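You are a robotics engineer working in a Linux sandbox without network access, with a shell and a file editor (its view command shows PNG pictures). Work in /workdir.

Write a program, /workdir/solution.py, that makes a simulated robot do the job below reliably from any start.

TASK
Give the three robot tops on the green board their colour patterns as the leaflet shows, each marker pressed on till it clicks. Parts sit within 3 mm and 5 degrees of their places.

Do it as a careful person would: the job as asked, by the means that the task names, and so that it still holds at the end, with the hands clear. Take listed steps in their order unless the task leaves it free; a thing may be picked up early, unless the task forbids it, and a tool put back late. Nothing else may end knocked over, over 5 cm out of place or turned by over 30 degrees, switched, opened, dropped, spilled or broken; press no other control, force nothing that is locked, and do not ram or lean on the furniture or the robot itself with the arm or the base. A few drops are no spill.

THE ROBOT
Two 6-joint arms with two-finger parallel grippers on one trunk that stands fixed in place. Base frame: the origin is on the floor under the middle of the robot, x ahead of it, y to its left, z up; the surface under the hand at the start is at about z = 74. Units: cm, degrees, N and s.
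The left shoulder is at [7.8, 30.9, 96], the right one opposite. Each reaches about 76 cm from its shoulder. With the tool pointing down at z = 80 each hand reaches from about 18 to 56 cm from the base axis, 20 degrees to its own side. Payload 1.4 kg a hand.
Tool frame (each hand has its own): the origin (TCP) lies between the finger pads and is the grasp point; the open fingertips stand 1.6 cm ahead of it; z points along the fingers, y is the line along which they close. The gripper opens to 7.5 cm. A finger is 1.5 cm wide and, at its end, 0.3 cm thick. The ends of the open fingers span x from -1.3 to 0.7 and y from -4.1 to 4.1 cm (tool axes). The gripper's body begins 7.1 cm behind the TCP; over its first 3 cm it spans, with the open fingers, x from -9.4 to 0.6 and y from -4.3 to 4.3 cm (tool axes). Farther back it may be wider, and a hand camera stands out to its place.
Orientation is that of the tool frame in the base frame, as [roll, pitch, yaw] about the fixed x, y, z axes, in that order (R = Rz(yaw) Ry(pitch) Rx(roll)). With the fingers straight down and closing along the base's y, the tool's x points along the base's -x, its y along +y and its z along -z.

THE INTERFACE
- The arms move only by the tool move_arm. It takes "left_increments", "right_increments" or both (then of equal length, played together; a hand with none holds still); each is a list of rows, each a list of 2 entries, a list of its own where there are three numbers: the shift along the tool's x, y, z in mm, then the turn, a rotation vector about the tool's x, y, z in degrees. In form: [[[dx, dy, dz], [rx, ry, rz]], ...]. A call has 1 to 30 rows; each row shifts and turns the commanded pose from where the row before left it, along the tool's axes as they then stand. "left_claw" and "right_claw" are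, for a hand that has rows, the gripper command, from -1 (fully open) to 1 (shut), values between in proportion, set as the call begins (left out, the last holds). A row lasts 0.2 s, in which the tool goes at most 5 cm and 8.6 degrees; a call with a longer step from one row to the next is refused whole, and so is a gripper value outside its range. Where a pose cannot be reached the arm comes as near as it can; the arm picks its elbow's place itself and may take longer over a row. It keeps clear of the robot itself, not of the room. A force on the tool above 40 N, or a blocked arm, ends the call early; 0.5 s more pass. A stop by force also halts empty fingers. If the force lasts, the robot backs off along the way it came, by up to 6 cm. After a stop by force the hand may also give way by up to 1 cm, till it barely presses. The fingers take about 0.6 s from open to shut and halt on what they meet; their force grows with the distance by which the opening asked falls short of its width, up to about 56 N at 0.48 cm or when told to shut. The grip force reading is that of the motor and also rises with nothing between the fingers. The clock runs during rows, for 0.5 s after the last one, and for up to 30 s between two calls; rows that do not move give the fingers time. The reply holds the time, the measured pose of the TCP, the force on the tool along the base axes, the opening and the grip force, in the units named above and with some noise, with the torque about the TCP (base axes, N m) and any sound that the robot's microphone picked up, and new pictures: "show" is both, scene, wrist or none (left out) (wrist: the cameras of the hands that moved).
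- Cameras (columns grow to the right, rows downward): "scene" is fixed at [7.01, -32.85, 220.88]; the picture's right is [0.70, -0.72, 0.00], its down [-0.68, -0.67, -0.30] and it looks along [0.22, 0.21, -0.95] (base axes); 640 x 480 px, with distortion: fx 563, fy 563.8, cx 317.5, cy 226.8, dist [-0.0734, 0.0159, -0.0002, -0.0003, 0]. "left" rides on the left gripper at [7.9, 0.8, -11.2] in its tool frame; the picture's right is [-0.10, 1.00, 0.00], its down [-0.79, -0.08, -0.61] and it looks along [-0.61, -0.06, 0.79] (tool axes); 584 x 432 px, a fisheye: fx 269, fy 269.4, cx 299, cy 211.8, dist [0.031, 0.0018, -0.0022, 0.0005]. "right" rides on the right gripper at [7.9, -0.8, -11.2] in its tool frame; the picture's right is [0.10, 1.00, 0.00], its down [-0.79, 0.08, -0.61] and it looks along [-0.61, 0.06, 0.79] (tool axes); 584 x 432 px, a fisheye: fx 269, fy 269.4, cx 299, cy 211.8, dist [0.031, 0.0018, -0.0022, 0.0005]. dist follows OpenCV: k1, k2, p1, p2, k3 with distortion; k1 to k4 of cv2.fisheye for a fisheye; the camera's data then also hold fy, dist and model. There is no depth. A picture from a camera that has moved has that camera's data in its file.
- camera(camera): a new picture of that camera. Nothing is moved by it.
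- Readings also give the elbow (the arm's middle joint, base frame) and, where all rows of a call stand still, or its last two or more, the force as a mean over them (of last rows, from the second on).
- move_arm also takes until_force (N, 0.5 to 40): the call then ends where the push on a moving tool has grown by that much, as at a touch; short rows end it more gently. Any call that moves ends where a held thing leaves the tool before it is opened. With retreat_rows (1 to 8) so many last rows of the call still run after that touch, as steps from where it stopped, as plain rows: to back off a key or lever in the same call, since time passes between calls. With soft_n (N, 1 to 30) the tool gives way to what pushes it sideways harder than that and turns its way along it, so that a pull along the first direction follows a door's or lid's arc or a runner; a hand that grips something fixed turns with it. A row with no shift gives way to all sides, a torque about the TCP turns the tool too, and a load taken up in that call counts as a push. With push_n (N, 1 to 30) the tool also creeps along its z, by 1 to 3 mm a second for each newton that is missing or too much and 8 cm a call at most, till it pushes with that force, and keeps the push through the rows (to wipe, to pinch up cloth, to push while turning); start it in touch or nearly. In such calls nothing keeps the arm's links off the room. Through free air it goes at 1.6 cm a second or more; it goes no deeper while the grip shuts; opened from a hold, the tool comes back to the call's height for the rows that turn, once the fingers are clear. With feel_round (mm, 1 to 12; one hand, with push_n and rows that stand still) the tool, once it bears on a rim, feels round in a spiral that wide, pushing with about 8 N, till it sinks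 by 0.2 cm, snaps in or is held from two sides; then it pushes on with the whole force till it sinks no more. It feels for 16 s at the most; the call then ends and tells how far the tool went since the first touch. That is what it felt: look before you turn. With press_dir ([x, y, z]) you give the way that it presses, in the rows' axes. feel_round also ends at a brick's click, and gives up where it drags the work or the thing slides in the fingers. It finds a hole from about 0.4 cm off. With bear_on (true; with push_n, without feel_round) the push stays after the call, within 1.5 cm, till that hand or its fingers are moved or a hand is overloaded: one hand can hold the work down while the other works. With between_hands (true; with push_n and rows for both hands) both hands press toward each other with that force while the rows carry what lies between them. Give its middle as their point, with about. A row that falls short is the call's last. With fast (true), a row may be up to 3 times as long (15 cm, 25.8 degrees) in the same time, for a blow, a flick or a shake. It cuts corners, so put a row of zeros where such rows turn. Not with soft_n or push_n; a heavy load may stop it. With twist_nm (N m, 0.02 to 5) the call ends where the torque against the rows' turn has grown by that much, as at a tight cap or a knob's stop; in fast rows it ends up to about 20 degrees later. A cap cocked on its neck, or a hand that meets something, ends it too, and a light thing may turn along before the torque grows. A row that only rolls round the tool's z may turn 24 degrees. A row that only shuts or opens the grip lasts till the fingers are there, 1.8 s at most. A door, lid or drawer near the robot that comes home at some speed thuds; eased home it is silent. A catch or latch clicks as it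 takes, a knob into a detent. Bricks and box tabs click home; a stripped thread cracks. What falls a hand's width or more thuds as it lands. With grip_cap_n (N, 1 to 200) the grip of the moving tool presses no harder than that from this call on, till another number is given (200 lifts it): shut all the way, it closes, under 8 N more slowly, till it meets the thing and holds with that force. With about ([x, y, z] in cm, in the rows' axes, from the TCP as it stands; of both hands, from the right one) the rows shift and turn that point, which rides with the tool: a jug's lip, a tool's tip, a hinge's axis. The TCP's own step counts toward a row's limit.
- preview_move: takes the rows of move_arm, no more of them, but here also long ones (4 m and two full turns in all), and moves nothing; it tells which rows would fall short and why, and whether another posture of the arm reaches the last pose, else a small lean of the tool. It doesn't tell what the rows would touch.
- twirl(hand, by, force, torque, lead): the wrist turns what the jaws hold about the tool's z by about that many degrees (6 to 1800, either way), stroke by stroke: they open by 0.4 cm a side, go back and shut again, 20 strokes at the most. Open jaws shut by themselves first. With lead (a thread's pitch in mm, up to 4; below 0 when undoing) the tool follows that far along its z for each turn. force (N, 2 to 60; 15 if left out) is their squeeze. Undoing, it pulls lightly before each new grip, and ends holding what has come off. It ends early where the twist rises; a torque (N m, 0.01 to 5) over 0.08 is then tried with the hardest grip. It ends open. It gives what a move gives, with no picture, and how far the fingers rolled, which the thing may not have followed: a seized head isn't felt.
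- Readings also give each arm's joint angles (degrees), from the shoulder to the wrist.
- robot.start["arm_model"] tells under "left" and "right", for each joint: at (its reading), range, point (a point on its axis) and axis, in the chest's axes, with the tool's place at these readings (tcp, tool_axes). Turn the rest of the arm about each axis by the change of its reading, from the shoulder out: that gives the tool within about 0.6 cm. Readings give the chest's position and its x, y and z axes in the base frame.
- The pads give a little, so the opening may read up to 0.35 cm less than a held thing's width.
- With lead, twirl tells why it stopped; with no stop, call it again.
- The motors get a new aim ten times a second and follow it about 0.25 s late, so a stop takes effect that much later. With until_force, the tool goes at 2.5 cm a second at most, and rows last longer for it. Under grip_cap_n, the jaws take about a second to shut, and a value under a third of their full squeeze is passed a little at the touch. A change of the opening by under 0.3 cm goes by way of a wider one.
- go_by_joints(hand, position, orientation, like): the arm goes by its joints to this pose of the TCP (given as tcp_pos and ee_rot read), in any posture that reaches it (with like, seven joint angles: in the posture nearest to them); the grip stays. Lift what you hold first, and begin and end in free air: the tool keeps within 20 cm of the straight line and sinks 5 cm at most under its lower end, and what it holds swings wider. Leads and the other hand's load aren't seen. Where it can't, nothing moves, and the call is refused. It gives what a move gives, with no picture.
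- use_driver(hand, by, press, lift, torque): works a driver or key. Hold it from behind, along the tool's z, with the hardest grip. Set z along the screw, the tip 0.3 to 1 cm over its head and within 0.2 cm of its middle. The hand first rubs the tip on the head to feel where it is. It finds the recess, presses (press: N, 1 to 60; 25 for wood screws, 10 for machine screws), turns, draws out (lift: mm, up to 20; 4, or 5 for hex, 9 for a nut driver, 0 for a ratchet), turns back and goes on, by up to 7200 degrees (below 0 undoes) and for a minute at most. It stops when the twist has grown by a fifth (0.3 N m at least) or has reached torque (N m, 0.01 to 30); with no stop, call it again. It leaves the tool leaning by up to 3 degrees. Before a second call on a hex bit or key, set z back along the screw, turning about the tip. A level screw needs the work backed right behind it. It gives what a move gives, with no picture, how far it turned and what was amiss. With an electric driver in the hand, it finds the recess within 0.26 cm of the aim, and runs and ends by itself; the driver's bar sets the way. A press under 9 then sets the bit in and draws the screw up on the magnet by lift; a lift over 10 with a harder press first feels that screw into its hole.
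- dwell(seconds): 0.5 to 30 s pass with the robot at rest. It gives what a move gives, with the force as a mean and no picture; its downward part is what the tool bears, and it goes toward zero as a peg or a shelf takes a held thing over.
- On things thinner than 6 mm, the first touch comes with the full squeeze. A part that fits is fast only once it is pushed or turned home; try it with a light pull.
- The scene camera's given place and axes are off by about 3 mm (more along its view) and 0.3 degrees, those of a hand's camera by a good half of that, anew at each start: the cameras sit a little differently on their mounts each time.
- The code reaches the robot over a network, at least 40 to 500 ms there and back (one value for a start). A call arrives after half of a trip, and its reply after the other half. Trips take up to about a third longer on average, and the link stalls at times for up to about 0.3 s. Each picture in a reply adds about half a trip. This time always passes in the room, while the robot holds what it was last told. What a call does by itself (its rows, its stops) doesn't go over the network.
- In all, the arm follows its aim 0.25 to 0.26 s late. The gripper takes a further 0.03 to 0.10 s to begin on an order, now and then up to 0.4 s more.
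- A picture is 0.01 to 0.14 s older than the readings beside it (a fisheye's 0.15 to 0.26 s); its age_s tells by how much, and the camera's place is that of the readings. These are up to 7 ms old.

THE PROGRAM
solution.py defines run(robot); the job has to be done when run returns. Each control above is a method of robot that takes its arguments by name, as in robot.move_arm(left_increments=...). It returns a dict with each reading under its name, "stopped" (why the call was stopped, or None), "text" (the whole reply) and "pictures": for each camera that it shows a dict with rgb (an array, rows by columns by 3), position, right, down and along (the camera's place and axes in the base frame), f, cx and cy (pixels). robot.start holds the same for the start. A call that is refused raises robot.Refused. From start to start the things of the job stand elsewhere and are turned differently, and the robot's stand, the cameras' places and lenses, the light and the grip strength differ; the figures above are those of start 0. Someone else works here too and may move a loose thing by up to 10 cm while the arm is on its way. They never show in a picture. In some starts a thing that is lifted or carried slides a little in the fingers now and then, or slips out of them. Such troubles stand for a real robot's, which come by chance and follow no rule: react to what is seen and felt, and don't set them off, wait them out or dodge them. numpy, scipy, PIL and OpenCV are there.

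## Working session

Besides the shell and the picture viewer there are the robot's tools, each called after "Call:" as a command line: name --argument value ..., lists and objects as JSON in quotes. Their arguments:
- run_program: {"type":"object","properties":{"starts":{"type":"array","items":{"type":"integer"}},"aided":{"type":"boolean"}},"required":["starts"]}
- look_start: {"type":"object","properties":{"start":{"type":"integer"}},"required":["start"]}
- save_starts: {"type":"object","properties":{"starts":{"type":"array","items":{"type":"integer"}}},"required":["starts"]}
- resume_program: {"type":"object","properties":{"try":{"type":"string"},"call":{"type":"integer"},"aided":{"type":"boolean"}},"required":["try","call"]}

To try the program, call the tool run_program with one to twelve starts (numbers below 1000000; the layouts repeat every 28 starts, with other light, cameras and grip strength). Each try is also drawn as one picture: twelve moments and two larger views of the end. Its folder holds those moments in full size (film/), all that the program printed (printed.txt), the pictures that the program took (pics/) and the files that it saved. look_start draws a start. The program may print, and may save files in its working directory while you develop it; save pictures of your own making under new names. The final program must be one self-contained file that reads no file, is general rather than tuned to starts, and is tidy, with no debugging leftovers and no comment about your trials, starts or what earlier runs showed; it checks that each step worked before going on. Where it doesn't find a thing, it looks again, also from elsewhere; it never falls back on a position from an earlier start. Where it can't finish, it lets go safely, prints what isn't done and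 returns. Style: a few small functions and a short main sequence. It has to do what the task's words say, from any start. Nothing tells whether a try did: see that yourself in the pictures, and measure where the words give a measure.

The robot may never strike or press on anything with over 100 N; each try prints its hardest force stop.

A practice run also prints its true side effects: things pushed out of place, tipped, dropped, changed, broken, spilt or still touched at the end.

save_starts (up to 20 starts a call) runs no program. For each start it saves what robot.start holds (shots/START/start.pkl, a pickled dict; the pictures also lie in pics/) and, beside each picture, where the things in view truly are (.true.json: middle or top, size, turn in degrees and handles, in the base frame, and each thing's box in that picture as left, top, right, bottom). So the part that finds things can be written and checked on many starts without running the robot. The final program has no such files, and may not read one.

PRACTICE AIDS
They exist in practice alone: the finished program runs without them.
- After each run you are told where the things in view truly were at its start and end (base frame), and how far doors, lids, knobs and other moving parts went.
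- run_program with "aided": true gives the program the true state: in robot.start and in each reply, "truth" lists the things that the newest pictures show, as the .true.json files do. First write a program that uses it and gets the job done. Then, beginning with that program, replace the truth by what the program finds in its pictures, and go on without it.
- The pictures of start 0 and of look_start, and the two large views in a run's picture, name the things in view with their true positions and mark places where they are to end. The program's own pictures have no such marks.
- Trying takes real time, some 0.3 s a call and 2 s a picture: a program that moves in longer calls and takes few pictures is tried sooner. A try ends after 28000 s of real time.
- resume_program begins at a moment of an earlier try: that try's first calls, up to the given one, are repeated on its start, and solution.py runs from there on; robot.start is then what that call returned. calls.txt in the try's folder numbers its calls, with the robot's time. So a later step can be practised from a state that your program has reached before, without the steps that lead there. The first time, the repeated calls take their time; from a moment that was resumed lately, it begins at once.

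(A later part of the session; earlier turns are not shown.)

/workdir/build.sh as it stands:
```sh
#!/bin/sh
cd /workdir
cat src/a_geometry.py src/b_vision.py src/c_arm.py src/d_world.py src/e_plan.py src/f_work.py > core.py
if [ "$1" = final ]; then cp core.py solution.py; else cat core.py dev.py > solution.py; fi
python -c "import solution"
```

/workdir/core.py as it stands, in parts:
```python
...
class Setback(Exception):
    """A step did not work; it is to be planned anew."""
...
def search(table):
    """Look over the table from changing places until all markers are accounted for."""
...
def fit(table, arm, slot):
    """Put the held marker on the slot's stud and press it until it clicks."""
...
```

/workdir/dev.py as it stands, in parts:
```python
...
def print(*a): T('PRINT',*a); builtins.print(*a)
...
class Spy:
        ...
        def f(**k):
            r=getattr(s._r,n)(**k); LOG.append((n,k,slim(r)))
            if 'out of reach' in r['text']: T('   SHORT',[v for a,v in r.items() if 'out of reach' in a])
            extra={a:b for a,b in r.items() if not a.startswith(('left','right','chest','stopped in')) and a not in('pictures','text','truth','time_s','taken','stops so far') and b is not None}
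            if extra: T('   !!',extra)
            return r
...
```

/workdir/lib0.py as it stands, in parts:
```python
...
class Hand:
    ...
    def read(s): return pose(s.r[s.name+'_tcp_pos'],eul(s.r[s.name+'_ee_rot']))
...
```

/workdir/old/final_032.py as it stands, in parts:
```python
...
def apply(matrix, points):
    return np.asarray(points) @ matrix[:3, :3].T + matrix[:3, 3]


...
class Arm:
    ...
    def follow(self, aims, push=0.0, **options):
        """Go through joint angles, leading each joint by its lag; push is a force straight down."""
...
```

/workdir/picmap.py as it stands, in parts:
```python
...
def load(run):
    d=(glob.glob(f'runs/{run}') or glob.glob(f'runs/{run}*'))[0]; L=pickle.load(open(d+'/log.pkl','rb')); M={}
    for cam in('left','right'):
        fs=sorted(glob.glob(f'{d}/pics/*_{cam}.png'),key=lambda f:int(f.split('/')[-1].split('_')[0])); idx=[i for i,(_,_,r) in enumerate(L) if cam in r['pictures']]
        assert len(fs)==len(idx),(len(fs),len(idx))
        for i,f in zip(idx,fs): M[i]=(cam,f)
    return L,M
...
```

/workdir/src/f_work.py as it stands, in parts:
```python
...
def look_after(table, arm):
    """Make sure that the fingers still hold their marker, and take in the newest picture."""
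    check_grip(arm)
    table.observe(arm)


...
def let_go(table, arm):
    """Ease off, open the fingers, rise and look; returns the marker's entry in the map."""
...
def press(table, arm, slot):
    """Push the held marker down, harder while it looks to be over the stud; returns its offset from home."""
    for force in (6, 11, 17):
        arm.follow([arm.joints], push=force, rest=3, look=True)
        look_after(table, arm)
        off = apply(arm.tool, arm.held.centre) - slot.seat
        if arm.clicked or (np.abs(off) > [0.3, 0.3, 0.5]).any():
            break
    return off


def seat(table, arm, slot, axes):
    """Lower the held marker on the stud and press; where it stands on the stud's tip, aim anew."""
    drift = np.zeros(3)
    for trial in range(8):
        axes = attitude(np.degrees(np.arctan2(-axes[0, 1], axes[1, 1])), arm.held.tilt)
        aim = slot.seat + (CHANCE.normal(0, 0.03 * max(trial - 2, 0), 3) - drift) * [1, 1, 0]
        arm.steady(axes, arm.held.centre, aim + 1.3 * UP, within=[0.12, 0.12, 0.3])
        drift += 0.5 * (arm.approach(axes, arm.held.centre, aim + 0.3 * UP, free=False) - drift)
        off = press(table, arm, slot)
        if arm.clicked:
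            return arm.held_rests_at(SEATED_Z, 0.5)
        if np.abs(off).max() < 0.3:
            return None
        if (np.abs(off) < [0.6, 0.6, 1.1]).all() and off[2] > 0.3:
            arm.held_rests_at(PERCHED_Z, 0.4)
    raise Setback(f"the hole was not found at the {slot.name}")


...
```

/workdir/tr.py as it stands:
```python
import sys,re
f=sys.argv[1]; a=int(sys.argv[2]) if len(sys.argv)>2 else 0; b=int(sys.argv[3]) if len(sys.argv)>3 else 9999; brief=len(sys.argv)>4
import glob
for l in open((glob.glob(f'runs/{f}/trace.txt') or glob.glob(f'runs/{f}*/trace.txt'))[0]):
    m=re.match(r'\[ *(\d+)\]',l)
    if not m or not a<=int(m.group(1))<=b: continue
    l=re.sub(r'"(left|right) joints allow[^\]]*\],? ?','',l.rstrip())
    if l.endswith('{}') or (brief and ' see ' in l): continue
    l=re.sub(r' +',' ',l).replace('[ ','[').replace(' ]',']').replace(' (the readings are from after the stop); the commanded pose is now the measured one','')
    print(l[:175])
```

```bash
cd /workdir && ./build.sh final && md5sum solution.py; echo '--- 181'; n=$(grep "not between" runs/033_start181/trace.txt | head -1 | sed 's/^\[ *\([0-9]*\)\].*/\1/'); python tr.py 033_start181 $((n-10)) $((n+8)); echo '--- 153'; n=$(grep "fell short" runs/033_start153/trace.txt | head -1 | sed 's/^\[ *\([0-9]*\)\].*/\1/'); python tr.py 033_start153 $((n-4)) $((n+8)); grep SHORT runs/033_start153/trace.txt | cut -c1-500; echo '--- 209 unaided'; ls runs/032_start209/pics/*.png | xargs -n1 basename | sed 's/.png//;s/_left/l/;s/_right/r/' | tr '\n' ' '; grep -n -i "stop" runs/032_start209/calls.txt
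```

```text
3deea5aa1dc6f41fcb031db00c9d8515  solution.py
--- 181
[195] appr TOUCH z 76.70 miss [0.05 0.04 -0.1] F [-5.7, -2.35, 0.88]
[195] press
[196] !! {'heard': 'snap'}
[196] see r fix 13 shown 1 jump 0.06 w 3.87 held [-0.02 0.01 1.44] t -3.9 sc 0.996 off [0.03 -0.01 -0.03] F [-4.1, -1.81, 2.75] true [45.3, -18.8, 76.4] 0
[196] let_go
[199] see r fix 16 shown 3 jump 0.08 w 5.38
[199] pick right pink [49.78 -34.78 74.49] tilt 12 t=541.7
[201] appr free z 77.49 miss [-0.2 0.02 0.01] F [-6.32, -0.16, 0.52]
[201] see r fix 4 shown 3 jump 0.30 w 5.78 m [49.78 -34.79 74.48] e 0.16 off [-0.4 -0.13 3.2] F [-6.32, -0.16, 0.52] true [49.6, -34.5, 74.5] 0
[202] appr free z 76.08 miss [-0.16 -0.01 -0.01] F [-6.08, -0.32, 1.18]
[203] appr TOUCH z 73.68 miss [0.05 0.16 0.66] F [-7.3, 0.6, 4.82]
[203] ground 0.16
[204] appr free z 74.64 miss [0.08 -0. -0.01] F [-5.91, -0.08, 1.3]
[205] PRINT Setback: the marker is not between the fingers.
[205] search {'green': 0, 'pink': 1, 'blue': 0, 'yellow': 0}
[206] see r fix 14 shown 3 jump 0.13 w 0.58
[206] pick right pink [54.16 -38.69 74.43] tilt 12 t=564.6
[208] appr free z 77.43 miss [-0.05 0.1 0.04] F [-7.75, 0.93, 0.83]
[208] see r fix 3 shown 3 jump 0.24 w 5.79 m [54.18 -38.6 74.48] e 0.17 off [-0.25 0.09 3.12] F [-7.75, 0.93, 0.83] true [53.9, -38.4, 74.5] 0
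[209] appr free z 76.08 miss [-0.05 -0.01 0.01] F [-7.67, 0.92, 1.0]
[210] appr TOUCH z 73.68 miss [0.01 0.19 0.67] F [-8.27, 1.16, 4.14]
[210] ground 0.18
[211] appr free z 74.66 miss [0.12 -0.09 -0.01] F [-8.52, 0.78, 1.35]
[212] fit far right of the right top [45.39 -26.13 76.4]
--- 153
[149] appr free z 77.51 miss [0.25 0.11 -0.02] F [-3.36, -1.28, 0.94]
[149] see r fix 13 shown 4 jump 0.31 w 5.84 m [19.08 -25.39 74.54] e 0.09 off [3.4 -0.1 3.13] F [-3.36, -1.28, 0.94] true [18.8, -24.9, 74.5] 0
[150] appr free z 76.14 miss [0.35 0.01 -0.03] F [-2.77, -1.61, 1.48]
[151] appr free z 76.14 miss [0.26 0.1 -0.29] F [-2.16, -1.63, 1.6]
[152] SHORT ["row 1 (row 1: the arm would meet the robot's body; short by 0.4 cm and 1.0 degrees)"]
[152] PRINT Setback: the right arm fell short.
[152] pick right green [19.08 -25.39 74.54] tilt -13 t=393.8
[154] appr free z 77.54 miss [-1. -0.24 0.25] F [-2.54, -1.74, 1.21]
[154] see r fix 16 shown 6 jump 0.21 w 5.84 m [19.08 -25.42 74.52] e 0.09 off [1.72 -0.2 3.07] F [-2.54, -1.74, 1.21] true [18.8, -24.9, 74.5] 0
[155] appr free z 76.12 miss [-0.08 0.04 0.13] F [-1.57, -1.57, 1.68]
[156] appr TOUCH z 73.72 miss [-0.45 -0.03 0.24] F [-2.68, -1.38, 5.44]
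[157] appr TOUCH z 73.32 miss [-0.14 -0.01 0.6] F [-0.46, -1.87, 10.06]
[157] ground -0.31
[158] appr free z 74.21 miss [-0.21 -0.03 0.12] F [-2.19, -1.27, 2.15]
[159] appr free z 74.21 miss [-0.17 -0.01 -0.07] F [-2.44, -1.75, 1.85]
[160] fit near right of the middle top [36.5 -9.85 76.4]
[152]    SHORT ["row 1 (row 1: the arm would meet the robot's body; short by 0.4 cm and 1.0 degrees)"]
--- 209 unaided
000l 000r 000_scene 002l 004l 007r 008r 013l 022l 026l 027l 031l 034l 042l 046l 047l 051l 054l 062l 066l 068l 069l 072l 077l 079l 087l 091l 092l 095l 098l 105l 109l 110l 113l 116l 118r 122l 129l 133l 134l 137l 141r 148r 152r 155r 157r 167r 172r 175r 177r 185r 189r 190r 193r 195r 202r 205r 206r 209r 212r 216r 219r 227r 230r 231r 235r 237r 243r 247r 248r 251r 253r 260r 263r 266r 269r 272r 279r 282r 283r 287r 289r 293r 300r 304r 305r 308r 310r 318r 321r 324r 
```

```bash
cd /workdir && sed -n 48,72p runs/032_start209/calls.txt | awk '{printf "%s:%s  ", $1, $2}'; echo; python - <<'EOF'
import cv2, numpy as np, json
d='runs/032_start209/pics/'
ims=[]
for s in ('054_left','072_left','077_left','079_left'):
    im=cv2.resize(cv2.imread(d+s+'.png'),None,fx=0.55,fy=0.55,interpolation=cv2.INTER_AREA)
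    j=json.load(open(d+s+'.json')); print(s,np.round(j['position'],1),np.round(j['along'],2))
    cv2.putText(im,s,(4,16),0,0.5,(255,255,255),1); ims.append(im)
cv2.imwrite('tmp/s.png',np.hstack(ims))
EOF
```

```text
48:126.7  49:129.2  50:131.4  51:144.4  52:147.0  53:150.0  54:151.0  55:152.3  56:154.3  57:158.2  58:160.8  59:163.5  60:165.9  61:168.3  62:170.3  63:173.9  64:176.5  65:179.8  66:182.2  67:183.5  68:185.4  69:187.1  70:188.4  71:190.4  72:193.8  
054_left [17.2 33.9 91.5] [ 0.4   0.22 -0.89]
072_left [31.7 29.8 90.9] [ 0.59 -0.07 -0.81]
077_left [31.8 29.7 91.4] [ 0.57 -0.05 -0.82]
079_left [41.6 36.2 86.6] [ 0.85 -0.1  -0.51]
```

View /workdir/tmp/s.png

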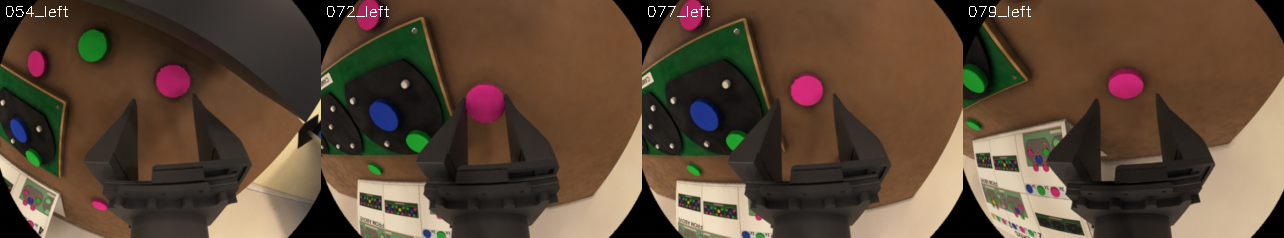

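```bash
cd /workdir && python - <<'EOF'
import cv2, numpy as np, json
d='runs/032_start209/pics/'
ims=[]
for s in ('062_left','066_left','068_left','069_left'):
    im=cv2.imread(d+s+'.png')[40:300,140:460]
    j=json.load(open(d+s+'.json')); print(s,np.round(j['position'],2),np.round(j['along'],2), {k:v for k,v in j.items() if k in('time_s','call','age_s')})
    cv2.putText(im,s,(4,16),0,0.5,(255,255,255),1); ims.append(im)
cv2.imwrite('tmp/s.png',np.hstack(ims))
import glob
print([ (f.split('/')[-1][:3]) for f in sorted(glob.glob(d+'*.png'))][:26])
EOF
sed -n 1,3p runs/032_start209/calls.txt; sed -n 40,62p runs/032_start209/calls.txt | awk '{printf "%s:%s  ", $1, $2}'
```

```text
062_left [43.99 15.77 92.49] [ 0.1  -0.43 -0.9 ] {'age_s': 0.187}
066_left [43.67 15.7  90.94] [ 0.09 -0.44 -0.89] {'age_s': 0.187}
068_left [43.71 15.69 90.86] [ 0.09 -0.44 -0.89] {'age_s': 0.2}
069_left [43.62 15.69 90.5 ] [ 0.09 -0.43 -0.9 ] {'age_s': 0.199}
['000', '000', '000', '002', '004', '007', '008', '013', '022', '026', '027', '031', '034', '042', '046', '047', '051', '054', '062', '066', '068', '069', '072', '077', '079', '087']
1 3.7 s move_arm
2 5.8 s move_arm
3 8.9 s move_arm
40:104.5  41:106.9  42:109.3  43:111.3  44:116.7  45:119.3  46:123.0  47:125.4  48:126.7  49:129.2  50:131.4  51:144.4  52:147.0  53:150.0  54:151.0  55:152.3  56:154.3  57:158.2  58:160.8  59:163.5  60:165.9  61:168.3  62:170.3  
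```

View /workdir/tmp/s.png

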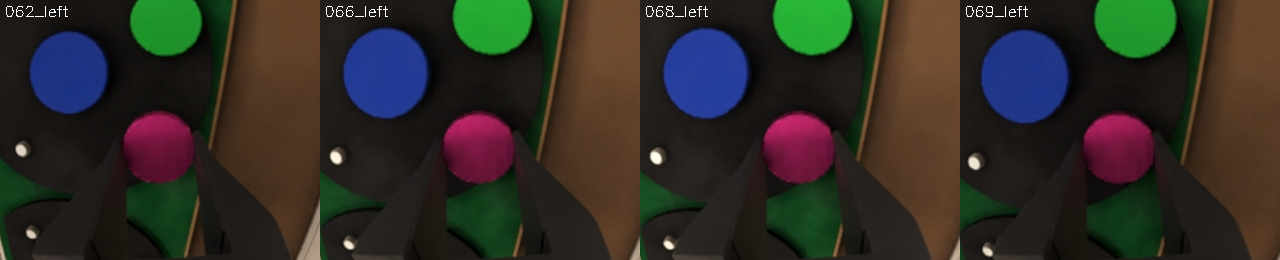

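```bash
cd /workdir && cat > solution.py <<'EOF'
def run(robot):
    s = robot.start
    print({k: v for k, v in s.items() if k in ("time_s", "stopped", "heard", "left_tcp_pos", "left_ee_rot", "left_wrist_force", "left_mean force", "left_joint angles", "left_gripper_width")}, list(s.get("pictures") or {}))
    print([(t["centre"], t.get("tilt")) for t in s.get("truth") or [] if "marker" in t["name"] and t["centre"][2] > 75])
EOF
```

```text
(no output)
```

Call:
resume_program --try "032_start209" --call 56 --aided true

```text
start 209: the program ran to its end; ended at 153 s after 0 calls; force stops 1, the hardest at 40 N; side effects: none; picture: runs/034_start209/film.png
truly, at the start (base frame, cm): team marker middle [20.6, -13.6, 74.5], turned -156.0 degrees; number marker middle [26.3, 16.7, 74.5], turned 121.0 degrees; number marker middle [42.5, -37.9, 74.5], turned -121.0 degrees; number marker middle [31.4, 29.7, 74.5], turned 99.0 degrees; number marker middle [48.4, -45.8, 74.5], turned 88.0 degrees; team marker middle [27.6, -37.2, 74.5], turned -12.0 degrees; number marker middle [20.7, 25.6, 74.5], turned -101.0 degrees; number marker middle [18.8, -24.9, 74.5], turned 82.0 degrees; number marker middle [54.0, 34.6, 74.5], turned -172.0 degrees; number marker middle [55.0, -2.4, 74.5], turned -105.0 degrees; team marker middle [45.9, 41.0, 74.5], turned -160.0 degrees; number marker middle [23.6, 4.1, 74.5], turned -148.0 degrees; number marker middle [27.0, -22.7, 74.5], turned -108.0 degrees; number marker middle [20.4, 36.3, 74.5], turned 94.0 degrees; number marker middle [49.6, -34.5, 74.5], turned 10.0 degrees; leaflet middle [70.3, 2.9, 87.3], turned -86.0 degrees
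truly, at the end (base frame, cm): team marker middle [20.6, -13.6, 74.5], turned -156.0 degrees; number marker middle [26.3, 16.7, 74.5], turned 121.0 degrees; number marker middle [42.5, -37.9, 74.5], turned -121.0 degrees; number marker middle [44.4, 26.0, 75.1], turned 59.0 degrees; number marker middle [48.4, -45.8, 74.5], turned 88.0 degrees; team marker middle [27.6, -37.2, 74.5], turned -12.0 degrees; number marker middle [20.7, 25.6, 74.5], turned -101.0 degrees; number marker middle [18.8, -24.9, 74.5], turned 82.0 degrees; number marker middle [54.0, 34.6, 74.5], turned -172.0 degrees; number marker middle [55.0, -2.4, 74.5], turned -105.0 degrees; team marker middle [39.8, 14.3, 76.4], turned 159.0 degrees; number marker middle [23.6, 4.1, 74.5], turned -148.0 degrees; number marker middle [27.0, -22.7, 74.5], turned -108.0 degrees; number marker middle [37.9, 29.8, 74.5], turned 46.0 degrees; number marker middle [49.6, -34.5, 74.5], turned 10.0 degrees; leaflet middle [70.3, 2.9, 87.3], turned -86.0 degrees
{'stopped': None, 'time_s': 153.0, 'left_tcp_pos': [37.79, 29.75, 79.52], 'left_ee_rot': [178.7, -7.1, -179.1], 'left_wrist_force': [1.2, -1.0, -2.5], 'left_mean force': [0.63, 0.29, -2.53], 'left_gripper_width': 5.14, 'left_joint angles': [0.8, 37.8, 0.0, 99.8, 49.5, 91.1, 1.7]} ['left']
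[([44.4, 26.0, 75.1], 19), ([39.8, 14.3, 76.4], 0)]
```

Call:
resume_program --try "032_start209" --call 50 --aided true

```text
start 209: the program ran to its end; ended at 131 s after 0 calls; force stops 0; side effects: pt marker is still touched; picture: runs/035_start209/film.png
truly, at the start (base frame, cm): team marker middle [20.6, -13.6, 74.5], turned -156.0 degrees; number marker middle [26.3, 16.7, 74.5], turned 121.0 degrees; number marker middle [42.5, -37.9, 74.5], turned -121.0 degrees; number marker middle [31.4, 29.7, 74.5], turned 99.0 degrees; number marker middle [48.4, -45.8, 74.5], turned 88.0 degrees; team marker middle [27.6, -37.2, 74.5], turned -12.0 degrees; number marker middle [20.7, 25.6, 74.5], turned -101.0 degrees; number marker middle [18.8, -24.9, 74.5], turned 82.0 degrees; number marker middle [54.0, 34.6, 74.5], turned -172.0 degrees; number marker middle [55.0, -2.4, 74.5], turned -105.0 degrees; team marker middle [45.9, 41.0, 74.5], turned -160.0 degrees; number marker middle [23.6, 4.1, 74.5], turned -148.0 degrees; number marker middle [27.0, -22.7, 74.5], turned -108.0 degrees; number marker middle [20.4, 36.3, 74.5], turned 94.0 degrees; number marker middle [49.6, -34.5, 74.5], turned 10.0 degrees; leaflet middle [70.3, 2.9, 87.3], turned -86.0 degrees
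truly, at the end (base frame, cm): team marker middle [20.6, -13.6, 74.5], turned -156.0 degrees; number marker middle [26.3, 16.7, 74.5], turned 121.0 degrees; number marker middle [42.5, -37.9, 74.5], turned -121.0 degrees; number marker middle [45.3, 17.8, 76.4], turned 93.0 degrees; number marker middle [48.4, -45.8, 74.5], turned 88.0 degrees; team marker middle [27.6, -37.2, 74.5], turned -12.0 degrees; number marker middle [20.7, 25.6, 74.5], turned -101.0 degrees; number marker middle [18.8, -24.9, 74.5], turned 82.0 degrees; number marker middle [54.0, 34.6, 74.5], turned -172.0 degrees; number marker middle [55.0, -2.4, 74.5], turned -105.0 degrees; team marker middle [39.8, 14.3, 76.4], turned 159.0 degrees; number marker middle [23.6, 4.1, 74.5], turned -148.0 degrees; number marker middle [27.0, -22.7, 74.5], turned -108.0 degrees; number marker middle [45.3, 10.8, 76.4], turned -16.0 degrees; number marker middle [49.6, -34.5, 74.5], turned 10.0 degrees; leaflet middle [70.3, 2.9, 87.3], turned -86.0 degrees
{'stopped': None, 'time_s': 130.7, 'left_tcp_pos': [44.79, 10.29, 77.74], 'left_ee_rot': [178.2, -11.4, 107.0], 'left_wrist_force': [1.6, -4.1, 9.9], 'left_mean force': [1.3, -2.5, 9.48], 'left_gripper_width': 3.86, 'left_joint angles': [33.8, 63.5, 0.0, 57.0, 67.3, 98.6, -38.8]} ['left']
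[([45.3, 17.8, 76.4], 0), ([39.8, 14.3, 76.4], 0), ([45.3, 10.8, 76.4], 0)]
```

Call:
resume_program --try "032_start209" --call 49 --aided true

```text
start 209: the program ran to its end; ended at 128 s after 0 calls; force stops 0; side effects: pt marker is still touched; picture: runs/036_start209/film.png
truly, at the start (base frame, cm): team marker middle [20.6, -13.6, 74.5], turned -156.0 degrees; number marker middle [26.3, 16.7, 74.5], turned 121.0 degrees; number marker middle [42.5, -37.9, 74.5], turned -121.0 degrees; number marker middle [31.4, 29.7, 74.5], turned 99.0 degrees; number marker middle [48.4, -45.8, 74.5], turned 88.0 degrees; team marker middle [27.6, -37.2, 74.5], turned -12.0 degrees; number marker middle [20.7, 25.6, 74.5], turned -101.0 degrees; number marker middle [18.8, -24.9, 74.5], turned 82.0 degrees; number marker middle [54.0, 34.6, 74.5], turned -172.0 degrees; number marker middle [55.0, -2.4, 74.5], turned -105.0 degrees; team marker middle [45.9, 41.0, 74.5], turned -160.0 degrees; number marker middle [23.6, 4.1, 74.5], turned -148.0 degrees; number marker middle [27.0, -22.7, 74.5], turned -108.0 degrees; number marker middle [20.4, 36.3, 74.5], turned 94.0 degrees; number marker middle [49.6, -34.5, 74.5], turned 10.0 degrees; leaflet middle [70.3, 2.9, 87.3], turned -86.0 degrees
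truly, at the end (base frame, cm): team marker middle [20.6, -13.6, 74.5], turned -156.0 degrees; number marker middle [26.3, 16.7, 74.5], turned 121.0 degrees; number marker middle [42.5, -37.9, 74.5], turned -121.0 degrees; number marker middle [45.3, 17.8, 76.4], turned 93.0 degrees; number marker middle [48.4, -45.8, 74.5], turned 88.0 degrees; team marker middle [27.6, -37.2, 74.5], turned -12.0 degrees; number marker middle [20.7, 25.6, 74.5], turned -101.0 degrees; number marker middle [18.8, -24.9, 74.5], turned 82.0 degrees; number marker middle [54.0, 34.6, 74.5], turned -172.0 degrees; number marker middle [55.0, -2.4, 74.5], turned -105.0 degrees; team marker middle [39.8, 14.3, 76.4], turned 159.0 degrees; number marker middle [23.6, 4.1, 74.5], turned -148.0 degrees; number marker middle [27.0, -22.7, 74.5], turned -108.0 degrees; number marker middle [45.3, 10.8, 76.4], turned -16.0 degrees; number marker middle [49.6, -34.5, 74.5], turned 10.0 degrees; leaflet middle [70.3, 2.9, 87.3], turned -86.0 degrees
{'stopped': None, 'time_s': 128.3, 'left_tcp_pos': [44.81, 10.33, 77.85], 'left_ee_rot': [178.5, -11.3, 106.8], 'left_wrist_force': [0.8, -3.1, 5.6], 'left_mean force': [0.12, -1.07, 5.21], 'left_gripper_width': 3.86, 'left_joint angles': [33.7, 63.4, 0.0, 57.0, 67.4, 98.4, -39.1]} ['left']
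[([45.3, 17.8, 76.4], 0), ([39.8, 14.3, 76.4], 0), ([45.3, 10.8, 76.4], 0)]
```

```bash
cd /workdir && ./build.sh final && md5sum solution.py
python - <<'EOF'
import glob,re,numpy as np,collections
c=collections.Counter(); F=collections.defaultdict(list)
for f in sorted(glob.glob('runs/0[123]*/trace.txt')):
    if int(f.split('/')[1][:3])<19: continue
    L=open(f).read().split('\n')
    for i,l in enumerate(L):
        if re.match(r'\[ *\d+\] press *$',l):
            j=i+1; n=0; snap=False; zs=[]
            while j<len(L) and (' see ' in L[j] or '!!' in L[j]):
                if '!!' in L[j] and 'snap' in L[j]: snap=True
                m=re.search(r'F \[([^\]]*)\] true \[([^\]]*)\]',L[j])
                if m:
                    n+=1; F[n].append(float(m.group(1).split(',')[2])); zs.append(float(m.group(2).split(',')[2]))
                j+=1
            c[(n,snap, ('perched before' if zs[-2]>76.85 else 'in hole before') if snap and n>1 else '')]+=1
for k in sorted(c): print(k,c[k])
for n in F: print(n,np.percentile(F[n],[5,50,95,100]).round(1))
EOF
```

```text
3deea5aa1dc6f41fcb031db00c9d8515  solution.py
(1, False, '') 453
(1, True, '') 264
(2, False, '') 3
(2, True, 'in hole before') 369
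(2, True, 'perched before') 10
(3, False, '') 34
(3, True, 'perched before') 2
1 [1.8 3.3 4.5 6.3]
2 [ 6.2  7.7  9.2 11. ]
3 [11.2 13.9 15.4 16.1]
```

```bash
cd /workdir && cp -r src old/src_032 && python - <<'EOF'
p='src/f_work.py'; s=open(p).read()
a='''    for force in (6, 11, 17):
        arm.follow([arm.joints], push=force, rest=3, look=True)
        look_after(table, arm)
        off = apply(arm.tool, arm.held.centre) - slot.seat
        if arm.clicked or (np.abs(off) > [0.3, 0.3, 0.5]).any():
'''
b='''    for force, height in ((6, 0.5), (11, 0.3), (17, 0.0)):
        arm.follow([arm.joints], push=force, rest=3, look=True)
        look_after(table, arm)
        off = apply(arm.tool, arm.held.centre) - slot.seat
        if arm.clicked or (np.abs(off) > [0.3, 0.3, height]).any():
'''
assert a in s; s=s.replace(a,b)
a='''    seat(table, arm, slot, axes)
    marker = let_go(table, arm)
'''
b='''    try:
        seat(table, arm, slot, axes)
    except Setback:
        if not (arm.clicked and arm.held):       # the jolt of a marker snapping home can stop the arm
            raise
    marker = let_go(table, arm)
'''
assert a in s; s=s.replace(a,b)
open(p,'w').write(s)
EOF
./build.sh final && diff old/final_032.py solution.py; python -c "import solution" && md5sum solution.py
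```

```text
990c990
<     for force in (6, 11, 17):
---
>     for force, height in ((6, 0.5), (11, 0.3), (17, 0.0)):
994c994
<         if arm.clicked or (np.abs(off) > [0.3, 0.3, 0.5]).any():
---
>         if arm.clicked or (np.abs(off) > [0.3, 0.3, height]).any():
1037c1037,1041
<     seat(table, arm, slot, axes)
---
>     try:
>         seat(table, arm, slot, axes)
>     except Setback:
>         if not (arm.clicked and arm.held):       # the jolt of a marker snapping home can stop the arm
>             raise
9d2d3d567de0d8267aa2e2741b92a64a  solution.py
```

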